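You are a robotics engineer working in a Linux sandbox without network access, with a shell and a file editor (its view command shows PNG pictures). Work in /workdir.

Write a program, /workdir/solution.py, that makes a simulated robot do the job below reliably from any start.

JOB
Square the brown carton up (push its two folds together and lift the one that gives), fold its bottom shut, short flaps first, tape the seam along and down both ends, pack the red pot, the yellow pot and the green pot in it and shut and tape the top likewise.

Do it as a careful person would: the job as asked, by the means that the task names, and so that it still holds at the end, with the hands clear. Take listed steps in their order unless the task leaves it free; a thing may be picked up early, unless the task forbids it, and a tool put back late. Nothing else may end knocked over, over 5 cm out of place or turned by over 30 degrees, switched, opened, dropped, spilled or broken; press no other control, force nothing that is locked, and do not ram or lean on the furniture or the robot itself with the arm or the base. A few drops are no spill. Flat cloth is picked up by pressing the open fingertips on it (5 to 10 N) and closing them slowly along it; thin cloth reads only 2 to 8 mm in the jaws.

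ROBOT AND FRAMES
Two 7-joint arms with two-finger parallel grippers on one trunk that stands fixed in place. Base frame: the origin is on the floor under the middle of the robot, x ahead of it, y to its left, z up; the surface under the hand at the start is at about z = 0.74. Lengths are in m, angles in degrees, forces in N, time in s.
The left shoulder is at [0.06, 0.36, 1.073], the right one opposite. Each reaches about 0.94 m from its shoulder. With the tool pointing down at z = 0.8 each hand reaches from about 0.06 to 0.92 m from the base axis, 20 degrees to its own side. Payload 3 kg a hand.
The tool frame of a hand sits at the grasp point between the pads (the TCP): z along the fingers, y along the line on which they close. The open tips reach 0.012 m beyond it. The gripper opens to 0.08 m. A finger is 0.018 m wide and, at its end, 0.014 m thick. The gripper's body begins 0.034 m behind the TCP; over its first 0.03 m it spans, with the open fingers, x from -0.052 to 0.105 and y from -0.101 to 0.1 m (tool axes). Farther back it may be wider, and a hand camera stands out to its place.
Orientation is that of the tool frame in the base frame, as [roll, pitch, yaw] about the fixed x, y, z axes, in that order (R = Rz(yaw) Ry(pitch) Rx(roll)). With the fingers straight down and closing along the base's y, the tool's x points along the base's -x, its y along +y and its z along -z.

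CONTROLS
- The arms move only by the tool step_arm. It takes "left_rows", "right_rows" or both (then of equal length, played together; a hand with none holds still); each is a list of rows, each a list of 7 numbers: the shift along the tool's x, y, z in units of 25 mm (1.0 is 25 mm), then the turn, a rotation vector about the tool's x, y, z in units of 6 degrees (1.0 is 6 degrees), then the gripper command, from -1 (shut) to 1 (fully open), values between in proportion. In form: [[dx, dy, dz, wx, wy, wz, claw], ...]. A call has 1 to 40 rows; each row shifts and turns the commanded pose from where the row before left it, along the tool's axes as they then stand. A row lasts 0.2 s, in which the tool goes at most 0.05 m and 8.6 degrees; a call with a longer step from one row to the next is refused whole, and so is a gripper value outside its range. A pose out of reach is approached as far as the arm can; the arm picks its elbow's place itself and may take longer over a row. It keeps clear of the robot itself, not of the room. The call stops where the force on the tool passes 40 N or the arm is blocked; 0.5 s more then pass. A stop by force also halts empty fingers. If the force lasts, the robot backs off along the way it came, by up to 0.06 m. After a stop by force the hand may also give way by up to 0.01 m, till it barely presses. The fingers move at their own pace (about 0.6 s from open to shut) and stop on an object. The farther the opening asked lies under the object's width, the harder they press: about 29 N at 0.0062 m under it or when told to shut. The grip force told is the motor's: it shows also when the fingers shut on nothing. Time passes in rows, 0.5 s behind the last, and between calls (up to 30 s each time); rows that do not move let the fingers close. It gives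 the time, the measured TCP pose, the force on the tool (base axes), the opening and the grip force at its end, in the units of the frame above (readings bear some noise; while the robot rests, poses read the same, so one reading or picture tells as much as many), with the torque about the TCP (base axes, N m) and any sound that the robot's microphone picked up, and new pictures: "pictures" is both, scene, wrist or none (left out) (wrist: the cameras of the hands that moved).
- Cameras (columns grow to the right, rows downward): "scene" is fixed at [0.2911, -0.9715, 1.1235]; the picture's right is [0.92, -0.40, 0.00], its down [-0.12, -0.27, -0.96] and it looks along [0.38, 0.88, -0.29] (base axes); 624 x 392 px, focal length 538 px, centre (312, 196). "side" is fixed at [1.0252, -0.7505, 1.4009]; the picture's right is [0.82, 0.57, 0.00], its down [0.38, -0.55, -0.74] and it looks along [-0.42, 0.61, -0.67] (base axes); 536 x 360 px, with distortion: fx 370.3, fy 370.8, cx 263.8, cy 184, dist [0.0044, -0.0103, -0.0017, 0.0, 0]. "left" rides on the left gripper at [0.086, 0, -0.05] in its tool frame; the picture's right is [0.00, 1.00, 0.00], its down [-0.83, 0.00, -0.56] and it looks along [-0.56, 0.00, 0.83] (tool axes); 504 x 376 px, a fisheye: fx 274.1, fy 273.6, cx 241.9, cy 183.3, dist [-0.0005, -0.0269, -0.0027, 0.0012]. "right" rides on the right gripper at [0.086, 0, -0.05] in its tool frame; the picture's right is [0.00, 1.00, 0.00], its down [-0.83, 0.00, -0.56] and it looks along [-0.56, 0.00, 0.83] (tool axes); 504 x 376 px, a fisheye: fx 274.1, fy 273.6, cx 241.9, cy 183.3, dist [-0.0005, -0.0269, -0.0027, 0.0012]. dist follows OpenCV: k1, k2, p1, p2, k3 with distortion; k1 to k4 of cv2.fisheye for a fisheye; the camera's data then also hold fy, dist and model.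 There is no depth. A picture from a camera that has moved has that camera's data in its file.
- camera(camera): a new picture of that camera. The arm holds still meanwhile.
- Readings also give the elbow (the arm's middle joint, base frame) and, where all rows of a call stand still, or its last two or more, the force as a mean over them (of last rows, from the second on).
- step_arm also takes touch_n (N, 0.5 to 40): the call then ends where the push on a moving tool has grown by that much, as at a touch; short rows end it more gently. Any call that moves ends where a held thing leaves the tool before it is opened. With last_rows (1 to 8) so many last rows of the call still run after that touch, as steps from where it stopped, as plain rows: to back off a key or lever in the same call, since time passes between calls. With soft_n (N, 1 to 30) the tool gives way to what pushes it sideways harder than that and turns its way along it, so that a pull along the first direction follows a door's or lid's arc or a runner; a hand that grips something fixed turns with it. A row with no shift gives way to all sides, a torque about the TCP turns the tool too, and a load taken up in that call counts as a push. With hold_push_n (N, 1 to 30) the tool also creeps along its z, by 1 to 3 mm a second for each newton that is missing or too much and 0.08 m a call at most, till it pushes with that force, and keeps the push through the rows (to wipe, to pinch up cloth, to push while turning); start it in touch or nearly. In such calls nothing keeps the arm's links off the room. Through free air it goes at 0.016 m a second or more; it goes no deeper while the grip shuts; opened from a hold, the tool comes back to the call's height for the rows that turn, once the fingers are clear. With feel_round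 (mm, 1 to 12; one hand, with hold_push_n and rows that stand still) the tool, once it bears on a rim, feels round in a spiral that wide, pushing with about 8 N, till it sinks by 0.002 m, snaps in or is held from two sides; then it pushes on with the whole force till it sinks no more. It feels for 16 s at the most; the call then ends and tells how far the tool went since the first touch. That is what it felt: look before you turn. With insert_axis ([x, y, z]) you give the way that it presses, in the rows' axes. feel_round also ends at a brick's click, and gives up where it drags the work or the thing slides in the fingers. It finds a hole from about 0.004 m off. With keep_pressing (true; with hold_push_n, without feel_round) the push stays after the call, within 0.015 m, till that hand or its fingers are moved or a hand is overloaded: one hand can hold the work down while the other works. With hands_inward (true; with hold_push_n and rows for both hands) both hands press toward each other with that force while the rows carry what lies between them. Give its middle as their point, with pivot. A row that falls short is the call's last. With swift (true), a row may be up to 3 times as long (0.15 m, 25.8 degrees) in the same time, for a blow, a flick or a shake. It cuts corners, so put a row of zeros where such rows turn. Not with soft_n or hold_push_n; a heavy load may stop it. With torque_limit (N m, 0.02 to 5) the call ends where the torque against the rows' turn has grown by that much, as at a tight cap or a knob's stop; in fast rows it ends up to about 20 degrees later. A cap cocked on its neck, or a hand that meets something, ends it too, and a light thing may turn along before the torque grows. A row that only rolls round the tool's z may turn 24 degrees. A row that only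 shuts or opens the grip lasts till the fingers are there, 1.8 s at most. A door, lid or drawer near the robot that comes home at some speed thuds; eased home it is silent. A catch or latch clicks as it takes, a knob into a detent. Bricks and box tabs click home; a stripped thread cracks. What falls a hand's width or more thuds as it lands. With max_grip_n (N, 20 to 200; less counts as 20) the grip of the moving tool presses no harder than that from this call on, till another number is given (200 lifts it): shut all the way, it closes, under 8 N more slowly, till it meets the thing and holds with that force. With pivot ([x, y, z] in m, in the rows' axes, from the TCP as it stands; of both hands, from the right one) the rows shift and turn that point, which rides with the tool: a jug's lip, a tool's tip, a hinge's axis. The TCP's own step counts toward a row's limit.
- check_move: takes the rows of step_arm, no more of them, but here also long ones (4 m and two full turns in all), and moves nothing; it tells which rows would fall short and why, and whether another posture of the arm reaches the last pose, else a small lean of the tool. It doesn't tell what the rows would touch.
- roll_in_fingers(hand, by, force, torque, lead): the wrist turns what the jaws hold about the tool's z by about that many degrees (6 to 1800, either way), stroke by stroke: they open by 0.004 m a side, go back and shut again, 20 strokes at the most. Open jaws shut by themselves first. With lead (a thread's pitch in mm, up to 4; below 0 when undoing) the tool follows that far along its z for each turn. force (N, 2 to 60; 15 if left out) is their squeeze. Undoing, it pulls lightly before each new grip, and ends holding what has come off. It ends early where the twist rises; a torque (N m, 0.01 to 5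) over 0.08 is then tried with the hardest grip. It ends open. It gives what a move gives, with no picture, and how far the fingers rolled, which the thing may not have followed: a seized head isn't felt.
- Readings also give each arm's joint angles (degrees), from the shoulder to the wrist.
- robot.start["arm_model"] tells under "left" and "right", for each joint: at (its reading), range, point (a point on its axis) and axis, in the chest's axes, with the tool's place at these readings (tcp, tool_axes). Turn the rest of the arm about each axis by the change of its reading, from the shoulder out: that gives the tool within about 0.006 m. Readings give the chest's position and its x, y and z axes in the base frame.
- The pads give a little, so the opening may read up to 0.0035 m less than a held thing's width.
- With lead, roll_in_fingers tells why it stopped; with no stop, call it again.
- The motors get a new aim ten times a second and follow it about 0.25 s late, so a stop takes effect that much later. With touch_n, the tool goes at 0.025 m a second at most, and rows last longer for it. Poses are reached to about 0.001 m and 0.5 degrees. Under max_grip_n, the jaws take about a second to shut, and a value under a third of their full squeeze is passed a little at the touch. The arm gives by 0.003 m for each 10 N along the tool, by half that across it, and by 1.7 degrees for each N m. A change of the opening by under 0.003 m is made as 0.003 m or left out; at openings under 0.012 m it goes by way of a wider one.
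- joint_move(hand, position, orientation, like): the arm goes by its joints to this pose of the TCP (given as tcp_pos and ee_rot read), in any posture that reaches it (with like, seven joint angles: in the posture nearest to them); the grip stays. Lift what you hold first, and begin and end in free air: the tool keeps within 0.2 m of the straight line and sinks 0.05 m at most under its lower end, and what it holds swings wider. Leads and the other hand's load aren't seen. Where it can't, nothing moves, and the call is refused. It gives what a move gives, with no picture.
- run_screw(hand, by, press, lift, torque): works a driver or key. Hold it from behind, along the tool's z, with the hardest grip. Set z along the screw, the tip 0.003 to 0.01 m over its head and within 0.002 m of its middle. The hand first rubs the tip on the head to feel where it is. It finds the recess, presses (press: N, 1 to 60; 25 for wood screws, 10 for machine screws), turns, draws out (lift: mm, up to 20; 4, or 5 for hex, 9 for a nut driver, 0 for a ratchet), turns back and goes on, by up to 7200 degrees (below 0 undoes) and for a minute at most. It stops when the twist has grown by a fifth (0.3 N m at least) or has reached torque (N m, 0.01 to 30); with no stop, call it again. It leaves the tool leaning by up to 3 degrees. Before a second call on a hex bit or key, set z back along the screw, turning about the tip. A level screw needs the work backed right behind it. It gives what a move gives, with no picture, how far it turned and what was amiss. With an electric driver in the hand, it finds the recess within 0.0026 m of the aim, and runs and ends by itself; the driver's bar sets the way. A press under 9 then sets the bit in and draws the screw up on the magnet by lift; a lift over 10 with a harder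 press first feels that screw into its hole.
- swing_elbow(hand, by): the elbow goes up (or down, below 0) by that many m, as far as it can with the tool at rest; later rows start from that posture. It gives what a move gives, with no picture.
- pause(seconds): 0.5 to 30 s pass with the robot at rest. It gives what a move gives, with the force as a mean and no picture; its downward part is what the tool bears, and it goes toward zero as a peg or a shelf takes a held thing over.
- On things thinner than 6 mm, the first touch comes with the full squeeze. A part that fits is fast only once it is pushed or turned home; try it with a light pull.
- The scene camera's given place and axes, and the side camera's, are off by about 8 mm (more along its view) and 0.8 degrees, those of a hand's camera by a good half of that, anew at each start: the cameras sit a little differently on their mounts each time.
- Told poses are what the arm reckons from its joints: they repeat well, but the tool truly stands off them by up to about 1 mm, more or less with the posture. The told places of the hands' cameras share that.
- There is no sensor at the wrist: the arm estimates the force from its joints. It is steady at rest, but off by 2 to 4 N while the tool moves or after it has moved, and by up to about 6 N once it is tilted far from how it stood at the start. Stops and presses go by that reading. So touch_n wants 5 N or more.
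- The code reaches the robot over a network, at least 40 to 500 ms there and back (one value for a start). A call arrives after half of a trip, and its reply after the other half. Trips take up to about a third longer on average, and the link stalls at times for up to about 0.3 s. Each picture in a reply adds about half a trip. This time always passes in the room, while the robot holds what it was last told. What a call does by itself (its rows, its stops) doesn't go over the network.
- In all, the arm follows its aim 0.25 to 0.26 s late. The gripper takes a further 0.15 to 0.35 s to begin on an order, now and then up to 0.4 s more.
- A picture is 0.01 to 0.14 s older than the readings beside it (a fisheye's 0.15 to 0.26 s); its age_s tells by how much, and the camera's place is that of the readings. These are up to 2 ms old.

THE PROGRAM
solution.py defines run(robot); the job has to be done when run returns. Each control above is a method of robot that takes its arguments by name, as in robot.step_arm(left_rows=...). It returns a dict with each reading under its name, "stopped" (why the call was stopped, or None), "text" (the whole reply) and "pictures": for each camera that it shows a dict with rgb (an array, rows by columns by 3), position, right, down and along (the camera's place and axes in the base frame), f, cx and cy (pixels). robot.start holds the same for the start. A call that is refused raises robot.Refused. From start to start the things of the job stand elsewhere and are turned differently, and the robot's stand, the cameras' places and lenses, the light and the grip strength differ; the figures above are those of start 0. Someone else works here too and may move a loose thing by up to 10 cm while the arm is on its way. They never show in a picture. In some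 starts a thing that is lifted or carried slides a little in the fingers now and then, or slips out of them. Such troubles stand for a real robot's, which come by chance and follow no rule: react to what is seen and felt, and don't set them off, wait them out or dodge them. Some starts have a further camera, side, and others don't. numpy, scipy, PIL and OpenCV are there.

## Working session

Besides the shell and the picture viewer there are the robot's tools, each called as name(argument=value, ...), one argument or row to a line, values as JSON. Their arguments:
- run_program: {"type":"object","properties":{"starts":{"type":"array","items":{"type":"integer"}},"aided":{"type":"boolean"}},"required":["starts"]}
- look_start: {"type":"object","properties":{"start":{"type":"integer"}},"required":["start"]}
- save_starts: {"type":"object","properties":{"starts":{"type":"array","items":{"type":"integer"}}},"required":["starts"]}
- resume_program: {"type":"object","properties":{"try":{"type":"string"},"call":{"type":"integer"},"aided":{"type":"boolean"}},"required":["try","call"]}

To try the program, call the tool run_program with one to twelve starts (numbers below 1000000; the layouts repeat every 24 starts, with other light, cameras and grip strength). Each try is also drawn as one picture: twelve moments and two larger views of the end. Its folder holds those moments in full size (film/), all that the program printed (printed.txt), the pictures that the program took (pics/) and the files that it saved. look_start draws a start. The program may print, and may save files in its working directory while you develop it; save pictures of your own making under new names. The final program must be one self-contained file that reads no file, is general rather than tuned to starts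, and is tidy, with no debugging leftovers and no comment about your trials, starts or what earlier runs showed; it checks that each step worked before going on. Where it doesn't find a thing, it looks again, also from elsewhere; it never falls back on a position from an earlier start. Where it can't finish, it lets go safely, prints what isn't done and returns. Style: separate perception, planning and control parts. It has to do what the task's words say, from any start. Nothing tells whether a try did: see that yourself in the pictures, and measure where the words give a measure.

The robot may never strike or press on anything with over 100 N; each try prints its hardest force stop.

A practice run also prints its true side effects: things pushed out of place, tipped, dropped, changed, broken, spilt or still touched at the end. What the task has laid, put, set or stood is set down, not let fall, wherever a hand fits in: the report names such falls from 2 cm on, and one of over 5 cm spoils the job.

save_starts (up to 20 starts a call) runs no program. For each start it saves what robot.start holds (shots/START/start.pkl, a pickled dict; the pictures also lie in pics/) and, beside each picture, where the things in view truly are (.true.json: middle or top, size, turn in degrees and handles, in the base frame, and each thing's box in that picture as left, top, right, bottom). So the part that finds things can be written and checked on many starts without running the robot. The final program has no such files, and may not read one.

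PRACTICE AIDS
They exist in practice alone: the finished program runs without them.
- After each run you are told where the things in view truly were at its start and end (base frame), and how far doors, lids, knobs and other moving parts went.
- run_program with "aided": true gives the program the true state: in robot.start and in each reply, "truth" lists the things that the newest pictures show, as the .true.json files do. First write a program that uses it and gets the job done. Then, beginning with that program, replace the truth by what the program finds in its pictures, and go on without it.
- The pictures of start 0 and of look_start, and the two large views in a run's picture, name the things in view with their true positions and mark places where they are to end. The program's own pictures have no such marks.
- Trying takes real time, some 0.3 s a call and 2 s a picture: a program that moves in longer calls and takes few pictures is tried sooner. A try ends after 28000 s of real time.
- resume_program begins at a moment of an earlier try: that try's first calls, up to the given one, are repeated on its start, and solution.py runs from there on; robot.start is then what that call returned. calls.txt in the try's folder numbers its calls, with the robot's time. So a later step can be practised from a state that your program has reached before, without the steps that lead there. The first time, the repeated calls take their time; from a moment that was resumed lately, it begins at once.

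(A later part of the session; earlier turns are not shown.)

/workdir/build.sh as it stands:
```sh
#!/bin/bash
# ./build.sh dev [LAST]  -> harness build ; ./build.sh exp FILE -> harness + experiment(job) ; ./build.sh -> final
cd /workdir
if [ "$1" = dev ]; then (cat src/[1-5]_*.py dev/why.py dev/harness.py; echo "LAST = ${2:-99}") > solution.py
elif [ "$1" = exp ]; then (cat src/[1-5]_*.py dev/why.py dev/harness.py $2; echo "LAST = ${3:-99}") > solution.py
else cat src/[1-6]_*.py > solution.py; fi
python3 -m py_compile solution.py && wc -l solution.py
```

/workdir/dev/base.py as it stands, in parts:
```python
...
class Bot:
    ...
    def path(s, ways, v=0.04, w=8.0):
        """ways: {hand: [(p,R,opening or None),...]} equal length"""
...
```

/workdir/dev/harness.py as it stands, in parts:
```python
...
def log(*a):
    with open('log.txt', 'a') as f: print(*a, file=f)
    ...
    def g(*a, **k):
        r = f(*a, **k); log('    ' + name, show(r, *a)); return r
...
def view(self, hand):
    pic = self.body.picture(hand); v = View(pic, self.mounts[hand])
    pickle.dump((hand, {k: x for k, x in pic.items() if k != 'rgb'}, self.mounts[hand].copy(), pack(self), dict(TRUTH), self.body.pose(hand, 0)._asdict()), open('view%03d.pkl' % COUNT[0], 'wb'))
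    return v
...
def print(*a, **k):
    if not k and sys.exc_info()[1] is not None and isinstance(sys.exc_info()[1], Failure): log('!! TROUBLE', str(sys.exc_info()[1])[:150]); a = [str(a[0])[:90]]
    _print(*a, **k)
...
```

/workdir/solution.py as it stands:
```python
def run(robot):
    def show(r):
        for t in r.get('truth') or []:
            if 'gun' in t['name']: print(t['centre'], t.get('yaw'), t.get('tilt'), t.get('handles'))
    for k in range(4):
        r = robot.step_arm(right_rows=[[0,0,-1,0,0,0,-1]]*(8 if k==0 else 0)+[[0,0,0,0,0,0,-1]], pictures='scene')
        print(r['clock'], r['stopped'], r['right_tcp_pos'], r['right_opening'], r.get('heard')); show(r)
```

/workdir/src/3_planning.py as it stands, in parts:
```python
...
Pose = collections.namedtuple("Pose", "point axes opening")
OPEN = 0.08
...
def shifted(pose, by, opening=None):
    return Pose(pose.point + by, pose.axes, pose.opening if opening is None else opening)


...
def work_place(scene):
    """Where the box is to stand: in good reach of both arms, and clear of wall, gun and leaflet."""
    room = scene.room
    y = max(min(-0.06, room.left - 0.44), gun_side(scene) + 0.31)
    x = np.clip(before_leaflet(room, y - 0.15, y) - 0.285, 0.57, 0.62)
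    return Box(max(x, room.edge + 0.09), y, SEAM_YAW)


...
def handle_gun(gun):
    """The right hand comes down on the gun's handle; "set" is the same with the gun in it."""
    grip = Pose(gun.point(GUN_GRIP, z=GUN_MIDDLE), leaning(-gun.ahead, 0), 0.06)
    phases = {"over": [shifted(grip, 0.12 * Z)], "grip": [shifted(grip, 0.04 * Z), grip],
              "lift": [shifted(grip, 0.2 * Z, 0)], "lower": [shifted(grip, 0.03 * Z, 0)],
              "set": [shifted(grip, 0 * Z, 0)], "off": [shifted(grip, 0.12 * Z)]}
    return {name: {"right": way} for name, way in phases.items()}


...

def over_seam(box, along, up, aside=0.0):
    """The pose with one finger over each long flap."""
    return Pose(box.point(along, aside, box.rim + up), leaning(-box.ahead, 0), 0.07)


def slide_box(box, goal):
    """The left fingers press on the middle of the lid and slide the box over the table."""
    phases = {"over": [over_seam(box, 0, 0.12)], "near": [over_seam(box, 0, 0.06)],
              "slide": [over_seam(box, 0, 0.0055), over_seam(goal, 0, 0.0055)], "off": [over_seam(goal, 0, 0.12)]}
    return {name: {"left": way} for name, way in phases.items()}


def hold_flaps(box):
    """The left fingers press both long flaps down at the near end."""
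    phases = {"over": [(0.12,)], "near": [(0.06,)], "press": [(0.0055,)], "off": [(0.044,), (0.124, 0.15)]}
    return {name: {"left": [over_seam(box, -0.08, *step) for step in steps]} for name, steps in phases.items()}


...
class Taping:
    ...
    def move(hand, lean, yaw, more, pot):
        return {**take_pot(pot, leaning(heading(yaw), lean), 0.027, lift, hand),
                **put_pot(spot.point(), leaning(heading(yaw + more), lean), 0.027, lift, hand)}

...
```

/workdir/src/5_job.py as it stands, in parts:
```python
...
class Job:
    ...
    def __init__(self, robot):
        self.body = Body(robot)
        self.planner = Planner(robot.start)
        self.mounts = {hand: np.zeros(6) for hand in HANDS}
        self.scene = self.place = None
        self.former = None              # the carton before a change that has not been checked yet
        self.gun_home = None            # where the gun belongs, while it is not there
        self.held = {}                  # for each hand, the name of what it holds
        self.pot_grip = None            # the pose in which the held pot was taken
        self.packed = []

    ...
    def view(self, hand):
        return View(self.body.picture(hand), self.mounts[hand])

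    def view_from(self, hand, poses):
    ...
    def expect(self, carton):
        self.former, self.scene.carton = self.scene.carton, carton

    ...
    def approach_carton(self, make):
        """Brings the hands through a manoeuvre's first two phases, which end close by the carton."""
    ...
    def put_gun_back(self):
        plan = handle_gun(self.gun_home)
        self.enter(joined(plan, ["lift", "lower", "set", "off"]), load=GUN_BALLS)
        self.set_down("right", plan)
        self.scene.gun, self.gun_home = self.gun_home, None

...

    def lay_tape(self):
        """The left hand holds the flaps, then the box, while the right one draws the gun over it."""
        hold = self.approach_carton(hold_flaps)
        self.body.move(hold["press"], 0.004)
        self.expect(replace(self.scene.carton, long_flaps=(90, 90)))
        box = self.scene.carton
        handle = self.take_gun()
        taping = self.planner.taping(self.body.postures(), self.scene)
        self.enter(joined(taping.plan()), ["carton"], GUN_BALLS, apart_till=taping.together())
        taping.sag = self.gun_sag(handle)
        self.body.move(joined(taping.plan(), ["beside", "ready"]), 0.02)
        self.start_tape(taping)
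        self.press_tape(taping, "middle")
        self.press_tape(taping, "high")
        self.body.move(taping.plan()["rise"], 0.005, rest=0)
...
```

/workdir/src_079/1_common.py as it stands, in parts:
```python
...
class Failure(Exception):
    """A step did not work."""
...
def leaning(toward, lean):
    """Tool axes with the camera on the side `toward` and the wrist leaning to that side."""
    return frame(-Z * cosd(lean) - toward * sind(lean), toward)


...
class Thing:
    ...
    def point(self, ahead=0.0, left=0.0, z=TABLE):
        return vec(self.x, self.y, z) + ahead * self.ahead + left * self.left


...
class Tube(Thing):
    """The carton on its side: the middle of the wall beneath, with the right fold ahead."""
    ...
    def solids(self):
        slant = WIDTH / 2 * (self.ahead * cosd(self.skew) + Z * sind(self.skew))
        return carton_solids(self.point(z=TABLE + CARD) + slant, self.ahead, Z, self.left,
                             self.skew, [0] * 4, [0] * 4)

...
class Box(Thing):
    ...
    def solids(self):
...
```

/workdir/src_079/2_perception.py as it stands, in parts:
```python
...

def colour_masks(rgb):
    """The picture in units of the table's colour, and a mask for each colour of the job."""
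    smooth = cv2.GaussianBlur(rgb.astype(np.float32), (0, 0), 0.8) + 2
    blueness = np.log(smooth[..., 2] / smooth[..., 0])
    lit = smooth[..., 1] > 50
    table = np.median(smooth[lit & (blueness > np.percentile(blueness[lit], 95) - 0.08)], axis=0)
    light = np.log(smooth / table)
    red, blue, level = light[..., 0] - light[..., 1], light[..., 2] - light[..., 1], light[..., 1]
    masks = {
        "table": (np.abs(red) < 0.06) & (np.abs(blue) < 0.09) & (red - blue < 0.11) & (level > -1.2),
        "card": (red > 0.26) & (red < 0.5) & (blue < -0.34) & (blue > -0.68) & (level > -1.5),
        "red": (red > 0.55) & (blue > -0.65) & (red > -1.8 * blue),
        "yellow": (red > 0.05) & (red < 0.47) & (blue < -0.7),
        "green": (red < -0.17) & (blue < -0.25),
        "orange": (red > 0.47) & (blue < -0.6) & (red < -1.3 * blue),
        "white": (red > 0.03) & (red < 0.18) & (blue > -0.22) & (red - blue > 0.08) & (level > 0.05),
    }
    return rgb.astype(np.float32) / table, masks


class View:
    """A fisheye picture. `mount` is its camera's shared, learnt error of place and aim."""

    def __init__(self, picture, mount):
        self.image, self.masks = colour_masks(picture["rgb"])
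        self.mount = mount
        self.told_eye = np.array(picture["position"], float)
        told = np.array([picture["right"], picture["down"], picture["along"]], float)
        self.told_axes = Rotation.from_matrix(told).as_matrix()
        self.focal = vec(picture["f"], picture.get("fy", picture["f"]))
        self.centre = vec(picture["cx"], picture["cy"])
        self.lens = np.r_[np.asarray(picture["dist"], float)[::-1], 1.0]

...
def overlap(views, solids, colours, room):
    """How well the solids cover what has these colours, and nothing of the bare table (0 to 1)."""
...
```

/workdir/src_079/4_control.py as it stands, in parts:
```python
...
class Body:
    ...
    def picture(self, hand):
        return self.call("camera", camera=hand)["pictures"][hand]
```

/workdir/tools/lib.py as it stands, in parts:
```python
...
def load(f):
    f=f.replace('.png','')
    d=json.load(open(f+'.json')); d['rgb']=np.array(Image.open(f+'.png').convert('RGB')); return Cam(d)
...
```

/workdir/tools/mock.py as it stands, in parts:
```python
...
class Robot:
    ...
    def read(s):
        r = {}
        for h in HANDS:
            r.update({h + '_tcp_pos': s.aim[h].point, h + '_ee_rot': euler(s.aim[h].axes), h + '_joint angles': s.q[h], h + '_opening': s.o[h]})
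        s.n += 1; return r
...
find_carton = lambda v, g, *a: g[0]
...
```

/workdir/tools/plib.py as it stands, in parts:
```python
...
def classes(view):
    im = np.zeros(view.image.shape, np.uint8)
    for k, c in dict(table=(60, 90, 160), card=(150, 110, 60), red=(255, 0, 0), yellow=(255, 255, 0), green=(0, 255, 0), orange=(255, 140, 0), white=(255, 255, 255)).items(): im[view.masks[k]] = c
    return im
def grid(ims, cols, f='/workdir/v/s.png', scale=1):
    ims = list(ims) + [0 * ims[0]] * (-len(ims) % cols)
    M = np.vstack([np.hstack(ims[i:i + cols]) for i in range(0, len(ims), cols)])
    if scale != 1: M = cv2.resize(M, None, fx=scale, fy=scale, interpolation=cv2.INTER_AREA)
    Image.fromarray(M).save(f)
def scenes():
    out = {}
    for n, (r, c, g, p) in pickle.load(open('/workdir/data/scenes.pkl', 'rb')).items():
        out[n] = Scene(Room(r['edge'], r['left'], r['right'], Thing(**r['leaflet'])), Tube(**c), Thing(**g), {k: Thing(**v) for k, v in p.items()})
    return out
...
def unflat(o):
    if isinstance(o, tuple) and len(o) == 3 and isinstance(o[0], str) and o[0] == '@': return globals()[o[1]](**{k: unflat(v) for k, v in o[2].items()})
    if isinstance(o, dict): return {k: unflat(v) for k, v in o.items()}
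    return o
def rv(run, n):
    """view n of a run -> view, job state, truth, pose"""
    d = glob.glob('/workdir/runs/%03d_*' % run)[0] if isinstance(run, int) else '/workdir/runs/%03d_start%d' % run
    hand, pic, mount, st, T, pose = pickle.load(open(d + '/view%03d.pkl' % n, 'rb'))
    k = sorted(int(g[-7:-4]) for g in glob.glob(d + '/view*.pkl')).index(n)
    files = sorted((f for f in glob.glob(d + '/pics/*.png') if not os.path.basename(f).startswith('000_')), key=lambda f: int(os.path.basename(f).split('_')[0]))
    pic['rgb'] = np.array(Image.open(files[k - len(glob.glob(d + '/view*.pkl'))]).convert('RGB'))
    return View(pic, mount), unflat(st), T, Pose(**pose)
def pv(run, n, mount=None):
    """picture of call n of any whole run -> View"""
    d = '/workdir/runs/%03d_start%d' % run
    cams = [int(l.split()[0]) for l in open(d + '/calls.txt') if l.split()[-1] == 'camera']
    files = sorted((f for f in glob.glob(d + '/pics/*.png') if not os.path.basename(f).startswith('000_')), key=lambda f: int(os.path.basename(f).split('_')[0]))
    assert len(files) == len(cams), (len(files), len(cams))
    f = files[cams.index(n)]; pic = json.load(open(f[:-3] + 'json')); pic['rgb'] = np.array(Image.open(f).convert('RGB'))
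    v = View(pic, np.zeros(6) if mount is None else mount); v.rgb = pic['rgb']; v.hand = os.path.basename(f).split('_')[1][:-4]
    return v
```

```bash
cd /workdir; sed -n 140,200p runs/085_start65/calls.txt | awk '{printf "%s:%s:%s ", $1,$2,substr($4,1,1)}'; python3 - <<'E'
__name__='x'
exec(open('/workdir/tools/plib.py').read())
room=scenes()[17].room
cams = [int(l.split()[0]) for l in open('/workdir/runs/085_start65/calls.txt') if l.split()[-1] == 'camera']
print(cams[-14:])
T=Tube(.636,-.125,-90,74.8)
vs=[pv((85,65),n) for n in cams[-4:]]
for v in vs: print(v.hand, overlap([v],T.solids(),['card','orange'],room))
grid([v.rgb for v in vs]+[classes(v) for v in vs],4,scale=.75)
E
```

```text
140:216.2:c 141:222.2:s 142:227.3:s 143:231.9:s 144:235.8:s 145:241.6:s 146:244.2:s 147:247.2:s 148:248.8:s 149:250.5:s 150:252.1:s 151:253.8:s 152:255.4:s 153:257.1:s 154:258.8:s 155:265.6:s 156:267.3:s 157:269.6:j 158:271.7:j 159:273.3:s 160:273.7:c 161:274.2:c 162:278.4:j 163:280.4:s 164:280.8:c 165:281.3:c 166:290.0:s 167:290.4:c 168:291.0:c 169:293.5:s 170:297.1:s 171:300.6:j 172:302.3:s 173:302.7:c 174:303.2:c 175:303.9:c 176:304.4:c 177:305.1:c 178:305.6:c 179:306.2:c 180:306.7:c 181:310.1:j 182:311.8:s 183:312.1:c 184:312.6:c 185:321.2:s 186:321.6:c 187:322.1:c 188:324.6:s 189:328.2:s 190:331.7:j 191:333.2:s 192:333.5:c 193:334.1:c 194:334.8:c 195:335.3:c 196:335.9:c 197:336.5:c 198:337.3:c 199:337.8:c 200:341.1:j [224, 225, 230, 231, 232, 233, 234, 235, 236, 237, 240, 241, 243, 244]
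left 0.9294414111717766
right 0.9846692947875603
left 0.929004329004329
right 0.6520417028670721
```

View /workdir/v/s.png

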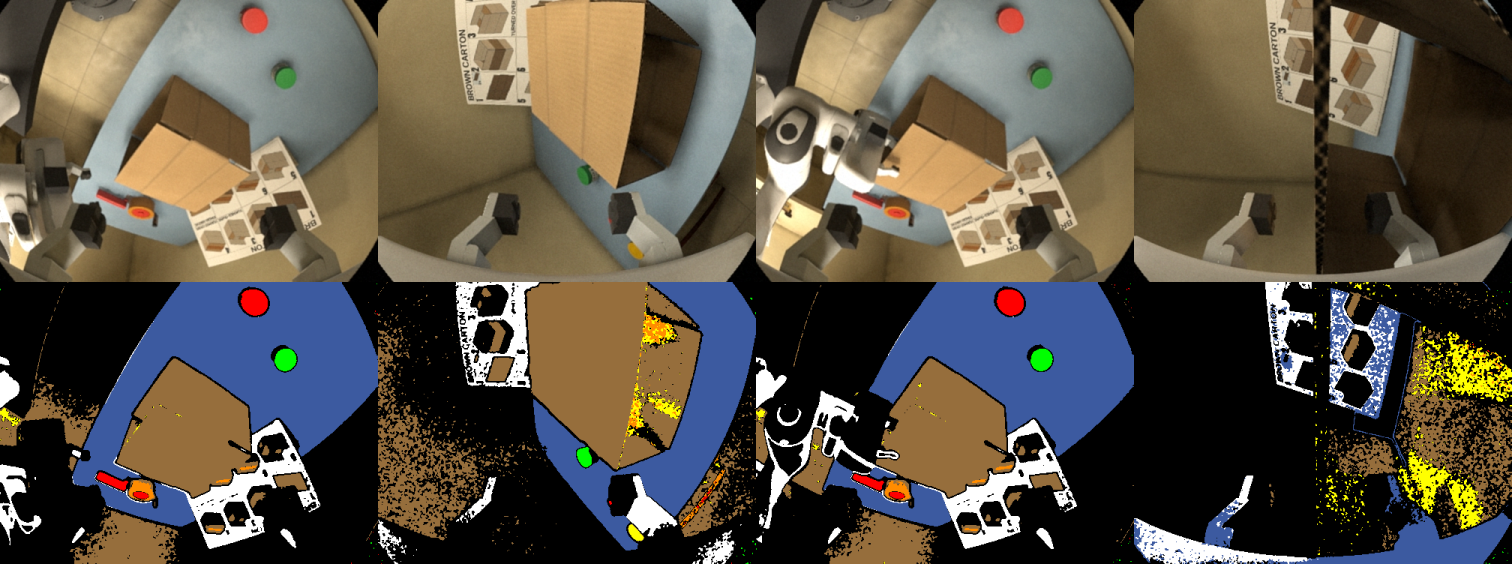

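```bash
cd /workdir && cat > /tmp/tint.py <<'E'
__name__='x'
exec(open('/workdir/tools/plib.py').read())
def ref(rgb):
    smooth = cv2.GaussianBlur(rgb.astype(np.float32), (0, 0), 0.8) + 2
    blueness = np.log(smooth[..., 2] / smooth[..., 0]); lit = smooth[..., 1] > 50
    m = lit & (blueness > np.percentile(blueness[lit], 95) - 0.08)
    t = np.median(smooth[m], axis=0)
    return np.log(t[0]/t[1]), np.log(t[2]/t[1]), t[1], m.mean()
for d in ['085_start49','085_start51','085_start60','085_start65','079_start34','079_start39','079_start42']:
    for hand in HANDS:
        fs = sorted(glob.glob(f'/workdir/runs/{d}/pics/*_{hand}.png'), key=lambda f:int(os.path.basename(f).split('_')[0]))
        R = np.array([ref(np.array(Image.open(f).convert('RGB'))) for f in fs])
        med = np.median(R,axis=0); dev=np.abs(R[:,:2]-med[:2]).max(1); bad=dev>.04
        print(d, hand[0], len(fs), 'tint', med[:2].round(3), 'first', R[1,:2].round(3), 'sd', R[~bad,:2].std(0).round(3), 'level', np.percentile(R[~bad,2],[0,10,50,90,100]).round(), 'bad', [(os.path.basename(f)[:3], round(x,2), round(r[2])) for f,x,r in zip(fs,dev.tolist(),R.tolist()) if x>.04][:7], bad.sum())
E
python3 /tmp/tint.py
```

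```text
085_start49 l 86 tint [-0.105  0.037] first [-0.107  0.038] sd [0.005 0.004] level [132. 155. 172. 186. 201.] bad [('212', 0.07, 74), ('425', 0.16, 74)] 2
085_start49 r 85 tint [-0.172  0.088] first [-0.171  0.092] sd [0.008 0.002] level [ 93. 121. 146. 157. 176.] bad [('321', 0.13, 122), ('324', 0.05, 95)] 2
085_start51 l 76 tint [-0.178  0.027] first [-0.181  0.028] sd [0.004 0.006] level [ 89. 109. 123. 133. 145.] bad [] 0
085_start51 r 73 tint [-0.129  0.028] first [-0.135  0.034] sd [0.005 0.004] level [ 71.  95. 109. 123. 137.] bad [('170', 0.08, 123), ('307', 0.12, 87)] 2
085_start60 l 96 tint [-0.145  0.052] first [-0.147  0.051] sd [0.006 0.003] level [120. 137. 163. 177. 183.] bad [('191', 0.09, 79), ('446', 0.22, 68)] 2
085_start60 r 97 tint [-0.117  0.022] first [-0.124  0.026] sd [0.007 0.002] level [ 75. 117. 139. 152. 164.] bad [('342', 0.15, 115)] 1
085_start65 l 66 tint [-0.072 -0.021] first [-0.078 -0.018] sd [0.003 0.004] level [102. 128. 146. 156. 166.] bad [] 0
085_start65 r 58 tint [-0.097  0.005] first [-0.094  0.006] sd [0.003 0.002] level [116. 123. 130. 138. 141.] bad [('150', 0.17, 108), ('202', 0.13, 114), ('223', 0.13, 129), ('243', 0.13, 119), ('264', 0.13, 125), ('284', 0.14, 131)] 6
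079_start34 l 81 tint [-0.08   0.001] first [-0.076  0.   ] sd [0.006 0.004] level [107. 126. 142. 153. 165.] bad [('208', 0.1, 66), ('432', 0.15, 71)] 2
079_start34 r 76 tint [-0.059  0.025] first [-0.058  0.029] sd [0.007 0.006] level [ 81. 114. 139. 164. 174.] bad [('329', 0.15, 130), ('332', 0.05, 95)] 2
079_start39 l 100 tint [-0.088 -0.028] first [-0.092 -0.026] sd [0.005 0.004] level [107. 142. 160. 175. 194.] bad [('231', 0.09, 80), ('536', 0.13, 75)] 2
079_start39 r 97 tint [-0.133  0.013] first [-0.136  0.015] sd [0.004 0.004] level [ 93. 141. 172. 183. 196.] bad [('286', 0.12, 254), ('352', 0.11, 248), ('411', 0.11, 137), ('414', 0.08, 99)] 4
079_start42 l 86 tint [-0.095  0.052] first [-0.101  0.054] sd [0.007 0.006] level [107. 138. 155. 168. 176.] bad [('216', 0.08, 107), ('220', 0.11, 81), ('428', 0.18, 96), ('431', 0.16, 79)] 4
079_start42 r 80 tint [-0.191  0.104] first [-0.19   0.109] sd [0.006 0.003] level [100. 146. 171. 191. 204.] bad [('149', 0.18, 162), ('328', 0.13, 152)] 2
```

```bash
cd /workdir && python3 - <<'E'
def sub(f, a, b, n=1):
    s=open(f).read(); assert s.count(a)==n, (f, a, s.count(a)); open(f,'w').write(s.replace(a,b))
P='src/2_perception.py'
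sub(P,'''def colour_masks(rgb):
    """The picture in units of the table's colour, and a mask for each colour of the job."""
    smooth = cv2.GaussianBlur(rgb.astype(np.float32), (0, 0), 0.8) + 2
    blueness = np.log(smooth[..., 2] / smooth[..., 0])
    lit = smooth[..., 1] > 50
    table = np.median(smooth[lit & (blueness > np.percentile(blueness[lit], 95) - 0.08)], axis=0)
    light = np.log(smooth / table)
    red, blue, level = light[..., 0] - light[..., 1], light[..., 2] - light[..., 1], light[..., 1]
    masks = {
''','''def table_colour(smooth, usual):
    """The bluest part of a picture is the table, unless its tint is not the table's usual one."""
    blueness = np.log(smooth[..., 2] / smooth[..., 0])
    lit = smooth[..., 1] > min(50, np.median(smooth[..., 1]))
    colour = np.median(smooth[lit & (blueness > np.percentile(blueness[lit], 95) - 0.08)], axis=0)
    return colour if usual is None or np.ptp(np.log(colour / usual)) < 0.06 else usual


def colour_masks(relative):
    """A mask for each colour of the job, from a picture in units of the table's colour."""
    light = np.log(relative)
    red, blue, level = light[..., 0] - light[..., 1], light[..., 2] - light[..., 1], light[..., 1]
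    return {
''')
sub(P,'''    }
    return rgb.astype(np.float32) / table, masks
''','''    }
''')
sub(P,'''    def __init__(self, picture, mount):
        self.image, self.masks = colour_masks(picture["rgb"])
''','''    def __init__(self, picture, mount, usual_table=None):
        rgb = picture["rgb"].astype(np.float32)
        smooth = cv2.GaussianBlur(rgb, (0, 0), 0.8) + 2
        self.table = table_colour(smooth, usual_table)
        self.image, self.masks = rgb / self.table, colour_masks(smooth / self.table)
''')
sub(P,"lit = smooth[..., 1] > min(50, np.median(smooth[..., 1]))","lit = smooth[..., 1] > min(50, np.percentile(smooth[..., 1], 90))")
J='src/5_job.py'
sub(J,'''        self.scene = self.place = None
''','''        self.table_colours = {}         # as each camera sees it
        self.scene = self.place = None
''')
sub(J,'''        return View(self.body.picture(hand), self.mounts[hand])
''','''        view = View(self.body.picture(hand), self.mounts[hand], self.table_colours.get(hand))
        self.table_colours.setdefault(hand, view.table)
        return view
''')
sub(J,'''    def lay_tape(self):
        """The left hand holds the flaps, then the box, while the right one draws the gun over it."""
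        hold = self.approach_carton(hold_flaps)
        self.body.move(hold["press"], 0.004)
        self.expect(replace(self.scene.carton, long_flaps=(90, 90)))
        box = self.scene.carton
''','''    def hold_flaps(self):
        """Presses the long flaps shut, and looks where that has left the box."""
        plan = self.approach_carton(hold_flaps)
        self.body.move(plan["press"], 0.004)
        shut = replace(self.scene.carton, long_flaps=(90, 90))
        box = find_carton([self.view(hand) for hand in HANDS], [shut], self.scene.room, 0.03, 8)
        if box is None or min(box.long_flaps) < 75:
            raise Failure("the long flaps are not held shut")
        self.expect(replace(shut, x=box.x, y=box.y, yaw=box.yaw))
        return plan

    def lay_tape(self):
        """The left hand holds the flaps, then the box, while the right one draws the gun over it."""
        hold = self.hold_flaps()
        box = self.scene.carton
''')
L='src/3_planning.py'
sub(L,'''              "lift": [shifted(grip, 0.2 * Z, 0)], "lower": [shifted(grip, 0.03 * Z, 0)],
              "set": [shifted(grip, 0 * Z, 0)], "off": [shifted(grip, 0.12 * Z)]}''','''              "lift": [shifted(grip, 0.08 * Z, 0)], "back": [shifted(grip, 0.15 * Z, 0)],
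              "lower": [shifted(grip, 0.03 * Z, 0)], "set": [shifted(grip, 0 * Z, 0)], "off": [shifted(grip, 0.12 * Z)]}''')
sub(J,'''["lift", "lower", "set", "off"]''','''["back", "lower", "set", "off"]''')
sub(L,'''def over_seam(box, along, up, aside=0.0):
    """The pose with one finger over each long flap."""
    return Pose(box.point(along, aside, box.rim + up), leaning(-box.ahead, 0), 0.07)
''','''def over_seam(box, along, up, aside=0.0):
    """The pose with one finger over each long flap, wide of their edges while these stand up."""
    return Pose(box.point(along, aside, box.rim + up), leaning(-box.ahead, 0), 0.07 if up < 0.03 else OPEN)
''')
sub(L,'''    phases = {"over": [over_seam(box, 0, 0.12)], "near": [over_seam(box, 0, 0.06)],
              "slide": [over_seam(box, 0, 0.0055), over_seam(goal, 0, 0.0055)], "off": [over_seam(goal, 0, 0.12)]}
    return {name: {"left": way} for name, way in phases.items()}
''','''    phases = {"over": [(box, 0.12)], "near": [(box, 0.075)], "slide": [(box, 0.035), (box, 0.0055), (goal, 0.0055)],
              "off": [(goal, 0.12)]}
    return {name: {"left": [over_seam(where, 0, up) for where, up in steps]} for name, steps in phases.items()}
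''')
sub(L,'''"near": [(0.06,)], "press": [(0.0055,)], "off": [(0.044,), (0.124, 0.15)]}''','''"near": [(0.075,)], "press": [(0.035,), (0.0055,)], "off": [(0.044,), (0.124, 0.15)]}''')
sub(L,"- 0.285, 0.57, 0.62)","- 0.295, 0.56, 0.62)")
H='dev/harness.py'
sub(H,"v = View(pic, self.mounts[hand])","v = View(pic, self.mounts[hand], self.table_colours.get(hand)); self.table_colours.setdefault(hand, v.table)")
sub('tools/plib.py',"return View(pic, mount), unflat(st), T, Pose(**pose)","return View(pic, mount, st.get('table_colours', {}).get(hand)), unflat(st), T, Pose(**pose)")
sub('tools/plib.py',"v = View(pic, np.zeros(6) if mount is None else mount); v.rgb","h = os.path.basename(f).split('_')[1]; f0 = next(g for g in files if g.endswith(h)); usual = View({**json.load(open(f0[:-3] + 'json')), 'rgb': np.array(Image.open(f0).convert('RGB'))}, np.zeros(6)).table\n    v = View(pic, np.zeros(6) if mount is None else mount, usual); v.rgb")
E
cat tools/mock.py; python3 - <<'E'
__name__='x'
exec(open('/workdir/tools/plib.py').read())
room=scenes()[17].room
T=Tube(.636,-.125,-90,74.8)
vs=[pv((85,65),n) for n in (240,241,243,244)]
for v in vs: print(v.hand, overlap([v],T.solids(),['card','orange'],room))
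print(overlap(vs[2:],T.solids(),['card','orange'],room))
E
```

```text
"""kinematic mock: runs Job on the fitted scenes, perception = belief. usage: mock.py 0,1,2 [seed]"""
exec(open('/workdir/tools/plib.py').read())
class Robot:
    class Refused(Exception): pass
    def __init__(s, start):
        s.start = start; s.arms = {h: Arm(start, h) for h in HANDS}; s.q = {h: vec(*start[h + '_joint angles']) for h in HANDS}; s.o = {h: .08 for h in HANDS}
        s.aim = {h: Pose(*s.arms[h].chain(s.q[h])[:2], 0) for h in HANDS}; s.n = 0
        start.update(s.read())
    def read(s):
        r = {}
        for h in HANDS:
            r.update({h + '_tcp_pos': s.aim[h].point, h + '_ee_rot': euler(s.aim[h].axes), h + '_joint angles': s.q[h], h + '_opening': s.o[h]})
        s.n += 1; return r
    def step_arm(s, **a):
        r = {}
        for h in HANDS:
            for row in a.get(h + '_rows', []):
                p = s.aim[h]; s.aim[h] = Pose(p.point + p.axes @ vec(*row[:3]) * .025, p.axes @ Rotation.from_rotvec(vec(*row[3:6]) * 6, degrees=True).as_matrix(), 0)
                q, miss, _ = s.arms[h].solve(s.q[h][None], s.aim[h], 4); s.q[h] = q[0]
                if miss[0] > .004: r['stopped'] = 'out of reach %s %.3f' % (h, miss[0])
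                o = (row[6] + 1) * .04
                near = lambda p, d: apart(p, s.aim[h].point) < d and s.aim[h].point[2] < .8
                if o > 0.001: s.o[h] = o
                elif s.o[h] > .058 or s.o[h] == .05:
                    sc = JOB.scene; s.o[h] = .054 if JOB.pot_grip and near(JOB.pot_grip.point, .02) else .022 if JOB.gun_home and near(JOB.gun_home.point(GUN_GRIP), .02) else .003
        return {**s.read(), **r, 'heard': 'rip'}
    def joint_move(s, hand, position, orientation, like):
        s.aim[hand] = Pose(vec(*position), Rotation.from_euler('xyz', orientation, degrees=True).as_matrix(), 0)
        s.q[hand] = s.arms[hand].solve(vec(*like)[None], s.aim[hand], 5)[0][0]; return s.read()
class J(Job):
    def view(s, hand): return None
    def enter(s, ways, touched=(), load=(), apart_till=None):
        sc, tr = s.planner.postures(ways, s.body.postures(), s.scene, touched, load, apart_till)
        if 'carton' in touched: MINS[STEP] = min(MINS.get(STEP, 9), sc)
        if sc < 0.1: OUT.append('%s %.2f%s' % (STEP, sc, why(s.planner, ways, tr, s.scene, touched, load, s.body.postures()) if tr else ''))
        return Job.enter(s, ways, touched, load, apart_till)
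    def bring_to_box(s, c):
        OUT.append('%s bring' % STEP); Job.bring_to_box(s, c)
    def view_from(s, hand, poses):
        r = Job.view_from(s, hand, poses)
        if not r: OUT.append('%s noview %s' % (STEP, hand))
        return r
    def feel(s, taping, face, inward, wanted):
        if face == 'top': OUT.append('tilt %d' % taping.tilt)
        setattr(taping, face, 0); s.body.move(taping.plan()[face])
handle_width = lambda v: 100
seam_is_taped = lambda v, box: min(box.long_flaps) > 80
end_is_taped = pot_in_box = lambda *a: True
overlap = lambda *a: 1.0
find_carton = lambda v, g, *a: g[0]
find_pot = lambda v, c, sc: sc.pots[c]
find_gun = lambda v, r: JOB.scene.gun
if os.path.exists('/workdir/tools/mock_extra.py'): exec(open('/workdir/tools/mock_extra.py').read())
import builtins, io
S = scenes(); SEAM_YAW = float(os.environ.get('YAW', SEAM_YAW))
for n in ([int(a) for a in sys.argv[1].split(',')] if sys.argv[1] != 'all' else list(S)):
    t0 = time.time(); OUT = []; MINS = {}; R = Robot(pickle.load(open(f'/workdir/data/survey{n}.pkl', 'rb'))['start']); JOB = J(R); JOB.scene = S[n]; JOB.place = work_place(S[n])
    rng = np.random.default_rng(n * 100 + int(sys.argv[2])) if len(sys.argv) > 2 else None
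    for k, (name, step) in list(enumerate(JOB.steps()))[1:]:
        STEP = str(k)
        if rng is not None and k == 10:
            for _ in range(100):
                c = POTS[rng.integers(3)]; p = JOB.scene.pots[c]; q = p.point() + heading(rng.uniform(0, 360)) * rng.uniform(.04, .1); rm = JOB.scene.room
                if obstacles(JOB.scene, [c, 'table']).gap(np.r_[q[:2], TABLE + .02, .035][None]) > 0 and q[0] > rm.edge + .03: break
            JOB.scene.pots[c] = Thing(*q[:2]); OUT.append('moved %s %s' % (c, q[:2].round(2)))
        with contextlib.redirect_stdout(io.StringIO()) as text: ok = JOB.attempt(step)
        if text.getvalue(): OUT.append('%d TROUBLE %s' % (k, text.getvalue()[:120]))
        if k == 4: JOB.scene.carton.yaw += float(os.environ.get('DYAW', -2)); JOB.scene.carton.x -= 0.006
        if not ok: OUT.append('FAILED %d' % k); break
        if k == 1: OUT.append(' '.join('%.2f,%.2f' % (p.x, p.y) for p in JOB.scene.pots.values()))
    print(n, 'M %.2f %.2f %ds %dc' % (JOB.place.x, JOB.place.y, time.time() - t0, R.n), '{' + ' '.join('%s:%d' % (k, v * 100) for k, v in MINS.items() if v < .45) + '}', ' | '.join(OUT)[:600], flush=True)
left 0.9294414111717766
right 0.9846692947875603
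left 0.929004329004329
right 0.988950276243094
0.9686679790026247
```

```bash
cd /workdir; export OMP_NUM_THREADS=1; (python3 tools/mock.py 0,1,2,3,4,5,6,7,8,9,10,11 > /tmp/m1.txt 2>&1 &); python3 tools/mock.py 12,13,14,15,16,17,18,19,20,21,22,23 > /tmp/m2.txt 2>&1; sleep 20; cat /tmp/m1.txt /tmp/m2.txt | sed -E 's/[0-9.-]+,[0-9.-]+ [0-9.-]+,[0-9.-]+ [0-9.-]+,[0-9.-]+//' | cut -c1-260
```

```text
0 M 0.59 -0.06 14s 298c {12:27}  | tilt 45 | tilt 45
1 M 0.67 -0.06 12s 295c {12:21}  | tilt 40 | tilt 35
12 M 0.66 -0.06 12s 295c {8:36 12:22}  | tilt 40 | tilt 35
Traceback (most recent call last):
  File "/workdir/tools/mock.py", line 57, in <module>
    t0 = time.time(); OUT = []; MINS = {}; R = Robot(pickle.load(open(f'/workdir/data/survey{n}.pkl', 'rb'))['start']); JOB = J(R); JOB.scene = S[n]; JOB.place = work_place(S[n])
                                                                 ~~~~^^^^^^^^^^^^^^^^^^^^^^^^^^^^^^^^^^^^^^
FileNotFoundError: [Errno 2] No such file or directory: '/workdir/data/survey13.pkl'
```

```bash
cd /workdir && ls data; cat /tmp/m1.txt | tail -3 | cut -c1-200; python3 - <<'E'
__name__='x'
exec(open('/workdir/tools/plib.py').read())
print(list(scenes()))
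E
ls shots | head -30
```

```text
scenes.pkl
survey0.pkl
survey1.pkl
survey10.pkl
survey11.pkl
survey12.pkl
survey14.pkl
survey15.pkl
survey16.pkl
survey17.pkl
survey18.pkl
survey19.pkl
survey2.pkl
survey20.pkl
survey21.pkl
survey23.pkl
survey3.pkl
survey4.pkl
survey5.pkl
survey6.pkl
survey7.pkl
survey8.pkl
survey9.pkl
0 M 0.59 -0.06 14s 298c {12:27} 0.53,0.21 0.74,0.15 0.86,0.12 | tilt 45 | tilt 45
1 M 0.67 -0.06 12s 295c {12:21} 0.82,0.15 0.62,0.21 0.85,0.24 | tilt 40 | tilt 35
2 M 0.62 -0.06 11s 286c {12:25} 0.85,0.16 0.57,0.21 0.80,0.24 | tilt 45 | tilt 45
[0, 1, 2, 3, 4, 5, 6, 7, 8, 9, 10, 11, 12, 14, 15, 16, 17, 18, 19, 20, 21, 23]
0
1
10
11
12
13
14
15
16
17
18
19
2
20
21
22
23
3
4
5
6
7
8
9
```

```bash
cd /workdir && export OMP_NUM_THREADS=1; python3 tools/mock.py 14,15,16,17,18,19,20,21,23 > /tmp/m2.txt 2>&1; sleep 5; cat /tmp/m1.txt /tmp/m2.txt | sed -E 's/[0-9.-]+,[0-9.-]+ [0-9.-]+,[0-9.-]+ [0-9.-]+,[0-9.-]+//' | cut -c1-260
```

```text
0 M 0.59 -0.06 14s 298c {12:27}  | tilt 45 | tilt 45
1 M 0.67 -0.06 12s 295c {12:21}  | tilt 40 | tilt 35
2 M 0.62 -0.06 11s 286c {12:25}  | tilt 45 | tilt 45
3 M 0.56 -0.06 15s 294c {4:40 7:31 12:28 15:34}  | tilt 35 | tilt 25
4 M 0.60 -0.06 16s 285c {12:26}  | tilt 45 | tilt 45
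5 M 0.62 -0.06 23s 309c {12:25}  | tilt 45 | 12 bring | tilt 45
6 M 0.61 -0.06 14s 296c {12:25}  | tilt 45 | tilt 45
7 M 0.62 -0.06 18s 298c {12:25}  | tilt 45 | tilt 45
8 M 0.62 -0.06 12s 273c {12:24}  | tilt 45 | tilt 45
9 M 0.62 -0.06 30s 307c {12:25}  | tilt 45 | 10 bring | tilt 45
10 M 0.57 -0.06 17s 297c {7:40 12:28 15:40}  | tilt 45 | tilt 35
11 M 0.59 -0.06 13s 294c {8:41 12:27}  | tilt 45 | tilt 45
14 M 0.58 -0.06 11s 271c {12:27}  | tilt 45 | tilt 45
15 M 0.61 -0.06 23s 309c {12:25}  | tilt 45 | 11 bring | tilt 45
16 M 0.62 -0.11 31s 310c {4:24 12:16}  | tilt 45 | 12 bring | tilt 45
17 M 0.56 -0.06 13s 298c {7:32 12:28 15:34}  | tilt 45 | tilt 35
18 M 0.60 -0.06 17s 295c {12:27}  | tilt 45 | tilt 45
19 M 0.62 -0.06 18s 298c {12:24}  | tilt 45 | tilt 45
20 M 0.60 -0.06 14s 295c {12:26}  | tilt 45 | tilt 45
21 M 0.62 -0.06 23s 295c {12:25}  | tilt 45 | 12 bring | tilt 45
23 M 0.62 -0.06 13s 295c {12:25}  | tilt 45 | tilt 45
```

```bash
cd /workdir && ./build.sh dev
```

```text
2226 solution.py
```

run_program(
  starts=[60,65,48,50,53,57,58,61,64,70,73,75],
  aided=true,
)

```text
start 60: the program ran to its end; ended at 778 s after 472 calls; force stops 0; side effects: none; picture: runs/088_start60/film.png
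truly, at the start (base frame, m): brown carton middle [0.726, -0.133, 0.742], turned -71.0 degrees; red pot middle [0.69, 0.224, 0.76], turned 21.0 degrees; brown carton inside top [0.684, -0.147, 0.818], turned -71.0 degrees; yellow pot middle [0.772, 0.14, 0.76], turned -11.0 degrees; green pot middle [0.724, 0.061, 0.76], turned 5.0 degrees; brown carton front bottom flap middle [0.643, -0.162, 0.742], turned to 0.0 degrees (shut 90.0, open 0.0); brown carton left bottom flap middle [0.635, -0.127, 0.748], turned to 0.0 degrees (shut 90.0, open 0.0); brown carton back bottom flap middle [0.692, -0.303, 0.751], turned to 0.0 degrees (shut 90.0, open 0.0); brown carton left wall middle [0.715, -0.099, 0.748], turned to 2.0 degrees (shut 90.0, open 0.0); brown carton right bottom flap middle [0.707, -0.335, 0.744], turned to -0.0 degrees (shut 90.0, open 0.0); brown carton back wall middle [0.776, -0.274, 0.751], turned to 178.0 degrees (shut 90.0, open 0.0); brown carton right wall middle [0.787, -0.308, 0.744], turned to 2.0 degrees (shut 90.0, open 0.0); brown carton left top flap middle [0.795, -0.072, 0.748], turned to 0.0 degrees (shut 90.0, open 0.0); brown carton front top flap middle [0.81, -0.104, 0.742], turned to 0.0 degrees (shut 90.0, open 0.0); brown carton back top flap middle [0.859, -0.245, 0.751], turned to 0.0 degrees (shut 90.0, open 0.0); brown carton right top flap middle [0.867, -0.28, 0.744], turned to -0.0 degrees (shut 90.0, open 0.0)
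truly, at the end (base frame, m): brown carton middle [0.661, 0.027, 0.792], turned -18.0 degrees; red pot middle [0.637, 0.002, 0.765], turned 112.0 degrees; yellow pot middle [0.609, -0.087, 0.765], turned -11.0 degrees; green pot middle [0.655, -0.052, 0.765], turned 6.0 degrees; brown carton left top flap middle [0.568, -0.024, 0.839], turned to 90.0 degrees (shut 90.0, open 0.0); brown carton front top flap middle [0.65, -0.01, 0.843], turned to 90.3 degrees (shut 90.0, open 0.0); brown carton back top flap middle [0.627, -0.084, 0.843], turned to 90.2 degrees (shut 90.0, open 0.0); brown carton right top flap middle [0.709, -0.07, 0.839], turned to 90.0 degrees (shut 90.0, open 0.0); brown carton back wall middle [0.616, -0.12, 0.792], turned to 90.5 degrees (shut 90.0, open 0.0); brown carton left wall middle [0.532, -0.013, 0.792], turned to 89.5 degrees (shut 90.0, open 0.0); brown carton right wall middle [0.745, -0.081, 0.792], turned to 89.5 degrees (shut 90.0, open 0.0); brown carton left bottom flap middle [0.568, -0.024, 0.745], turned to 89.7 degrees (shut 90.0, open 0.0); brown carton front bottom flap middle [0.65, -0.01, 0.742], turned to 90.0 degrees (shut 90.0, open 0.0); brown carton back bottom flap middle [0.627, -0.084, 0.742], turned to 90.0 degrees (shut 90.0, open 0.0)
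truly, parts that move: brown carton front bottom flap turns from 90 (shut) to 0 (open) degrees: 0 at the start, -4.7 to 90.3 on the way, 90 at the end; brown carton left bottom flap turns from 90 (shut) to 0 (open) degrees: 0 at the start, 0 to 158.8 on the way, 89.7 at the end; brown carton back bottom flap turns from 90 (shut) to 0 (open) degrees: 0 at the start, -4.4 to 90.3 on the way, 90 at the end; brown carton left wall turns from 90 (shut) to 0 (open) degrees: 2 at the start, 2 to 135 on the way, 89.5 at the end; brown carton right bottom flap turns from 90 (shut) to 0 (open) degrees: -0 at the start, -0 to 164.8 on the way, 89.7 at the end; brown carton back wall turns from 90 (shut) to 0 (open) degrees: 178 at the start, 45 to 178 on the way, 90.5 at the end; brown carton right wall turns from 90 (shut) to 0 (open) degrees: 2 at the start, 2 to 135 on the way, 89.5 at the end; brown carton left top flap turns from 90 (shut) to 0 (open) degrees: 0 at the start, 0 to 162.6 on the way, 90 at the end
done 471 calls

start 65: the program ran to its end; ended at 958 s after 485 calls; force stops 0; side effects: none; picture: runs/088_start65/film.png
truly, at the start (base frame, m): brown carton middle [0.671, -0.167, 0.742], turned -92.0 degrees; red pot middle [0.55, 0.119, 0.76], turned -1.0 degrees; brown carton inside top [0.626, -0.165, 0.818], turned -92.0 degrees; yellow pot middle [0.502, -0.014, 0.76], turned 105.0 degrees; green pot middle [0.699, 0.071, 0.76], turned -85.0 degrees; brown carton back bottom flap middle [0.576, -0.313, 0.751], turned to 0.0 degrees (shut 90.0, open 0.0); brown carton right bottom flap middle [0.578, -0.348, 0.744], turned to -0.0 degrees (shut 90.0, open 0.0); brown carton back wall middle [0.665, -0.317, 0.751],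 turned to 178.0 degrees (shut 90.0, open 0.0); brown carton right wall middle [0.663, -0.352, 0.744], turned to 2.0 degrees (shut 90.0, open 0.0); brown carton back top flap middle [0.753, -0.32, 0.751], turned to 0.0 degrees (shut 90.0, open 0.0); brown carton right top flap middle [0.748, -0.355, 0.744], turned to -0.0 degrees (shut 90.0, open 0.0); red tape gun middle [0.668, -0.556, 0.769], turned -3.0 degrees; brown carton front bottom flap middle [0.582, -0.163, 0.742], turned to 0.0 degrees (shut 90.0, open 0.0); brown carton left bottom flap middle [0.588, -0.128, 0.748], turned to 0.0 degrees (shut 90.0, open 0.0); brown carton left wall middle [0.672, -0.132, 0.748], turned to 2.0 degrees (shut 90.0, open 0.0); brown carton front top flap middle [0.76, -0.171, 0.742], turned to 0.0 degrees (shut 90.0, open 0.0)
truly, at the end (base frame, m): brown carton middle [0.573, 0.018, 0.792], turned -14.0 degrees; red pot middle [0.55, -0.007, 0.765], turned 35.0 degrees; brown carton inside top [0.555, -0.057, 0.748], turned -14.0 degrees; yellow pot middle [0.528, -0.099, 0.766], turned 105.0 degrees; green pot middle [0.571, -0.061, 0.765], turned -84.0 degrees; brown carton left top flap middle [0.485, -0.039, 0.839], turned to 90.0 degrees (shut 90.0, open 0.0); brown carton back top flap middle [0.549, -0.095, 0.843], turned to 90.2 degrees (shut 90.0, open 0.0); brown carton front top flap middle [0.564, -0.019, 0.843], turned to 90.3 degrees (shut 90.0, open 0.0); brown carton back wall middle [0.54, -0.132, 0.792], turned to 91.0 degrees (shut 90.0, open 0.0); brown carton right top flap middle [0.628, -0.075, 0.839], turned to 90.1 degrees (shut 90.0, open 0.0); brown carton left wall middle [0.448, -0.031, 0.792], turned to 89.0 degrees (shut 90.0, open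 0.0); brown carton left bottom flap middle [0.485, -0.039, 0.745], turned to 89.7 degrees (shut 90.0, open 0.0); brown carton back bottom flap middle [0.549, -0.095, 0.742], turned to 90.0 degrees (shut 90.0, open 0.0); brown carton front bottom flap middle [0.564, -0.019, 0.742], turned to 90.0 degrees (shut 90.0, open 0.0)
truly, parts that move: brown carton back bottom flap turns from 90 (shut) to 0 (open) degrees: 0 at the start, -4.4 to 90.5 on the way, 90 at the end; brown carton right bottom flap turns from 90 (shut) to 0 (open) degrees: -0 at the start, -0 to 164.4 on the way, 89.7 at the end; brown carton back wall turns from 90 (shut) to 0 (open) degrees: 178 at the start, 45 to 178 on the way, 91 at the end; brown carton right wall turns from 90 (shut) to 0 (open) degrees: 2 at the start, 2 to 135 on the way, 89 at the end; brown carton back top flap turns from 90 (shut) to 0 (open) degrees: 0 at the start, -103.5 to 90.4 on the way, 90.2 at the end; brown carton right top flap turns from 90 (shut) to 0 (open) degrees: -0 at the start, -0 to 163 on the way, 90.1 at the end; brown carton front bottom flap turns from 90 (shut) to 0 (open) degrees: 0 at the start, -4.4 to 90.4 on the way, 90 at the end; brown carton left bottom flap turns from 90 (shut) to 0 (open) degrees: 0 at the start, 0 to 160.7 on the way, 89.7 at the end
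A move was cut short: stopped in row 6 (left hand): the held thing left the tool; the comm
done 485 calls

start 48: the program ran to its end; ended at 904 s after 500 calls; force stops 0; side effects: none; picture: runs/088_start48/film.png
truly, at the start (base frame, m): brown carton middle [0.647, -0.251, 0.742], turned -72.0 degrees; red pot middle [0.556, -0.073, 0.76], turned -54.0 degrees; brown carton inside top [0.605, -0.264, 0.818], turned -72.0 degrees; yellow pot middle [0.594, 0.06, 0.76], turned -157.0 degrees; green pot middle [0.672, -0.059, 0.76], turned -122.0 degrees; brown carton back bottom flap middle [0.608, -0.421, 0.751], turned to 0.0 degrees (shut 90.0, open 0.0); brown carton right bottom flap middle [0.622, -0.453, 0.744], turned to -0.0 degrees (shut 90.0, open 0.0); brown carton back wall middle [0.693, -0.394, 0.751], turned to 178.0 degrees (shut 90.0, open 0.0); brown carton front bottom flap middle [0.563, -0.278, 0.742], turned to 0.0 degrees (shut 90.0, open 0.0); brown carton left bottom flap middle [0.556, -0.243, 0.748], turned to 0.0 degrees (shut 90.0, open 0.0); red tape gun middle [0.675, -0.593, 0.769], turned 22.0 degrees; brown carton left wall middle [0.637, -0.217, 0.748], turned to 2.0 degrees (shut 90.0, open 0.0); brown carton back top flap middle [0.777, -0.367, 0.751], turned to 0.0 degrees (shut 90.0, open 0.0); brown carton right top flap middle [0.784, -0.402, 0.744], turned to -0.0 degrees (shut 90.0, open 0.0); brown carton front top flap middle [0.732, -0.224, 0.742], turned to 0.0 degrees (shut 90.0, open 0.0); brown carton left top flap middle [0.718, -0.192, 0.748], turned to 0.0 degrees (shut 90.0, open 0.0)
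truly, at the end (base frame, m): brown carton middle [0.598, 0.031, 0.792], turned -15.0 degrees; red pot middle [0.574, 0.007, 0.765], turned 144.0 degrees; brown carton inside top [0.578, -0.043, 0.748], turned -15.0 degrees; yellow pot middle [0.549, -0.084, 0.766], turned -154.0 degrees; green pot middle [0.594, -0.046, 0.765], turned -119.0 degrees; brown carton left top flap middle [0.508, -0.024, 0.839], turned to 90.0 degrees (shut 90.0, open 0.0); brown carton front top flap middle [0.588, -0.006, 0.843], turned to 90.3 degrees (shut 90.0, open 0.0); brown carton back top flap middle [0.57, -0.081, 0.843], turned to 90.2 degrees (shut 90.0, open 0.0); brown carton left wall middle [0.471, -0.015, 0.792], turned to 89.3 degrees (shut 90.0, open 0.0); brown carton back wall middle [0.56, -0.118, 0.792], turned to 90.7 degrees (shut 90.0, open 0.0); brown carton right top flap middle [0.65, -0.063, 0.839], turned to 90.1 degrees (shut 90.0, open 0.0); brown carton left bottom flap middle [0.508, -0.024, 0.745], turned to 89.7 degrees (shut 90.0, open 0.0); brown carton right wall middle [0.687, -0.072, 0.792], turned to 89.3 degrees (shut 90.0, open 0.0); brown carton front bottom flap middle [0.588, -0.006, 0.742], turned to 90.0 degrees (shut 90.0, open 0.0); brown carton back bottom flap middle [0.57, -0.081, 0.742], turned to 90.0 degrees (shut 90.0, open 0.0)
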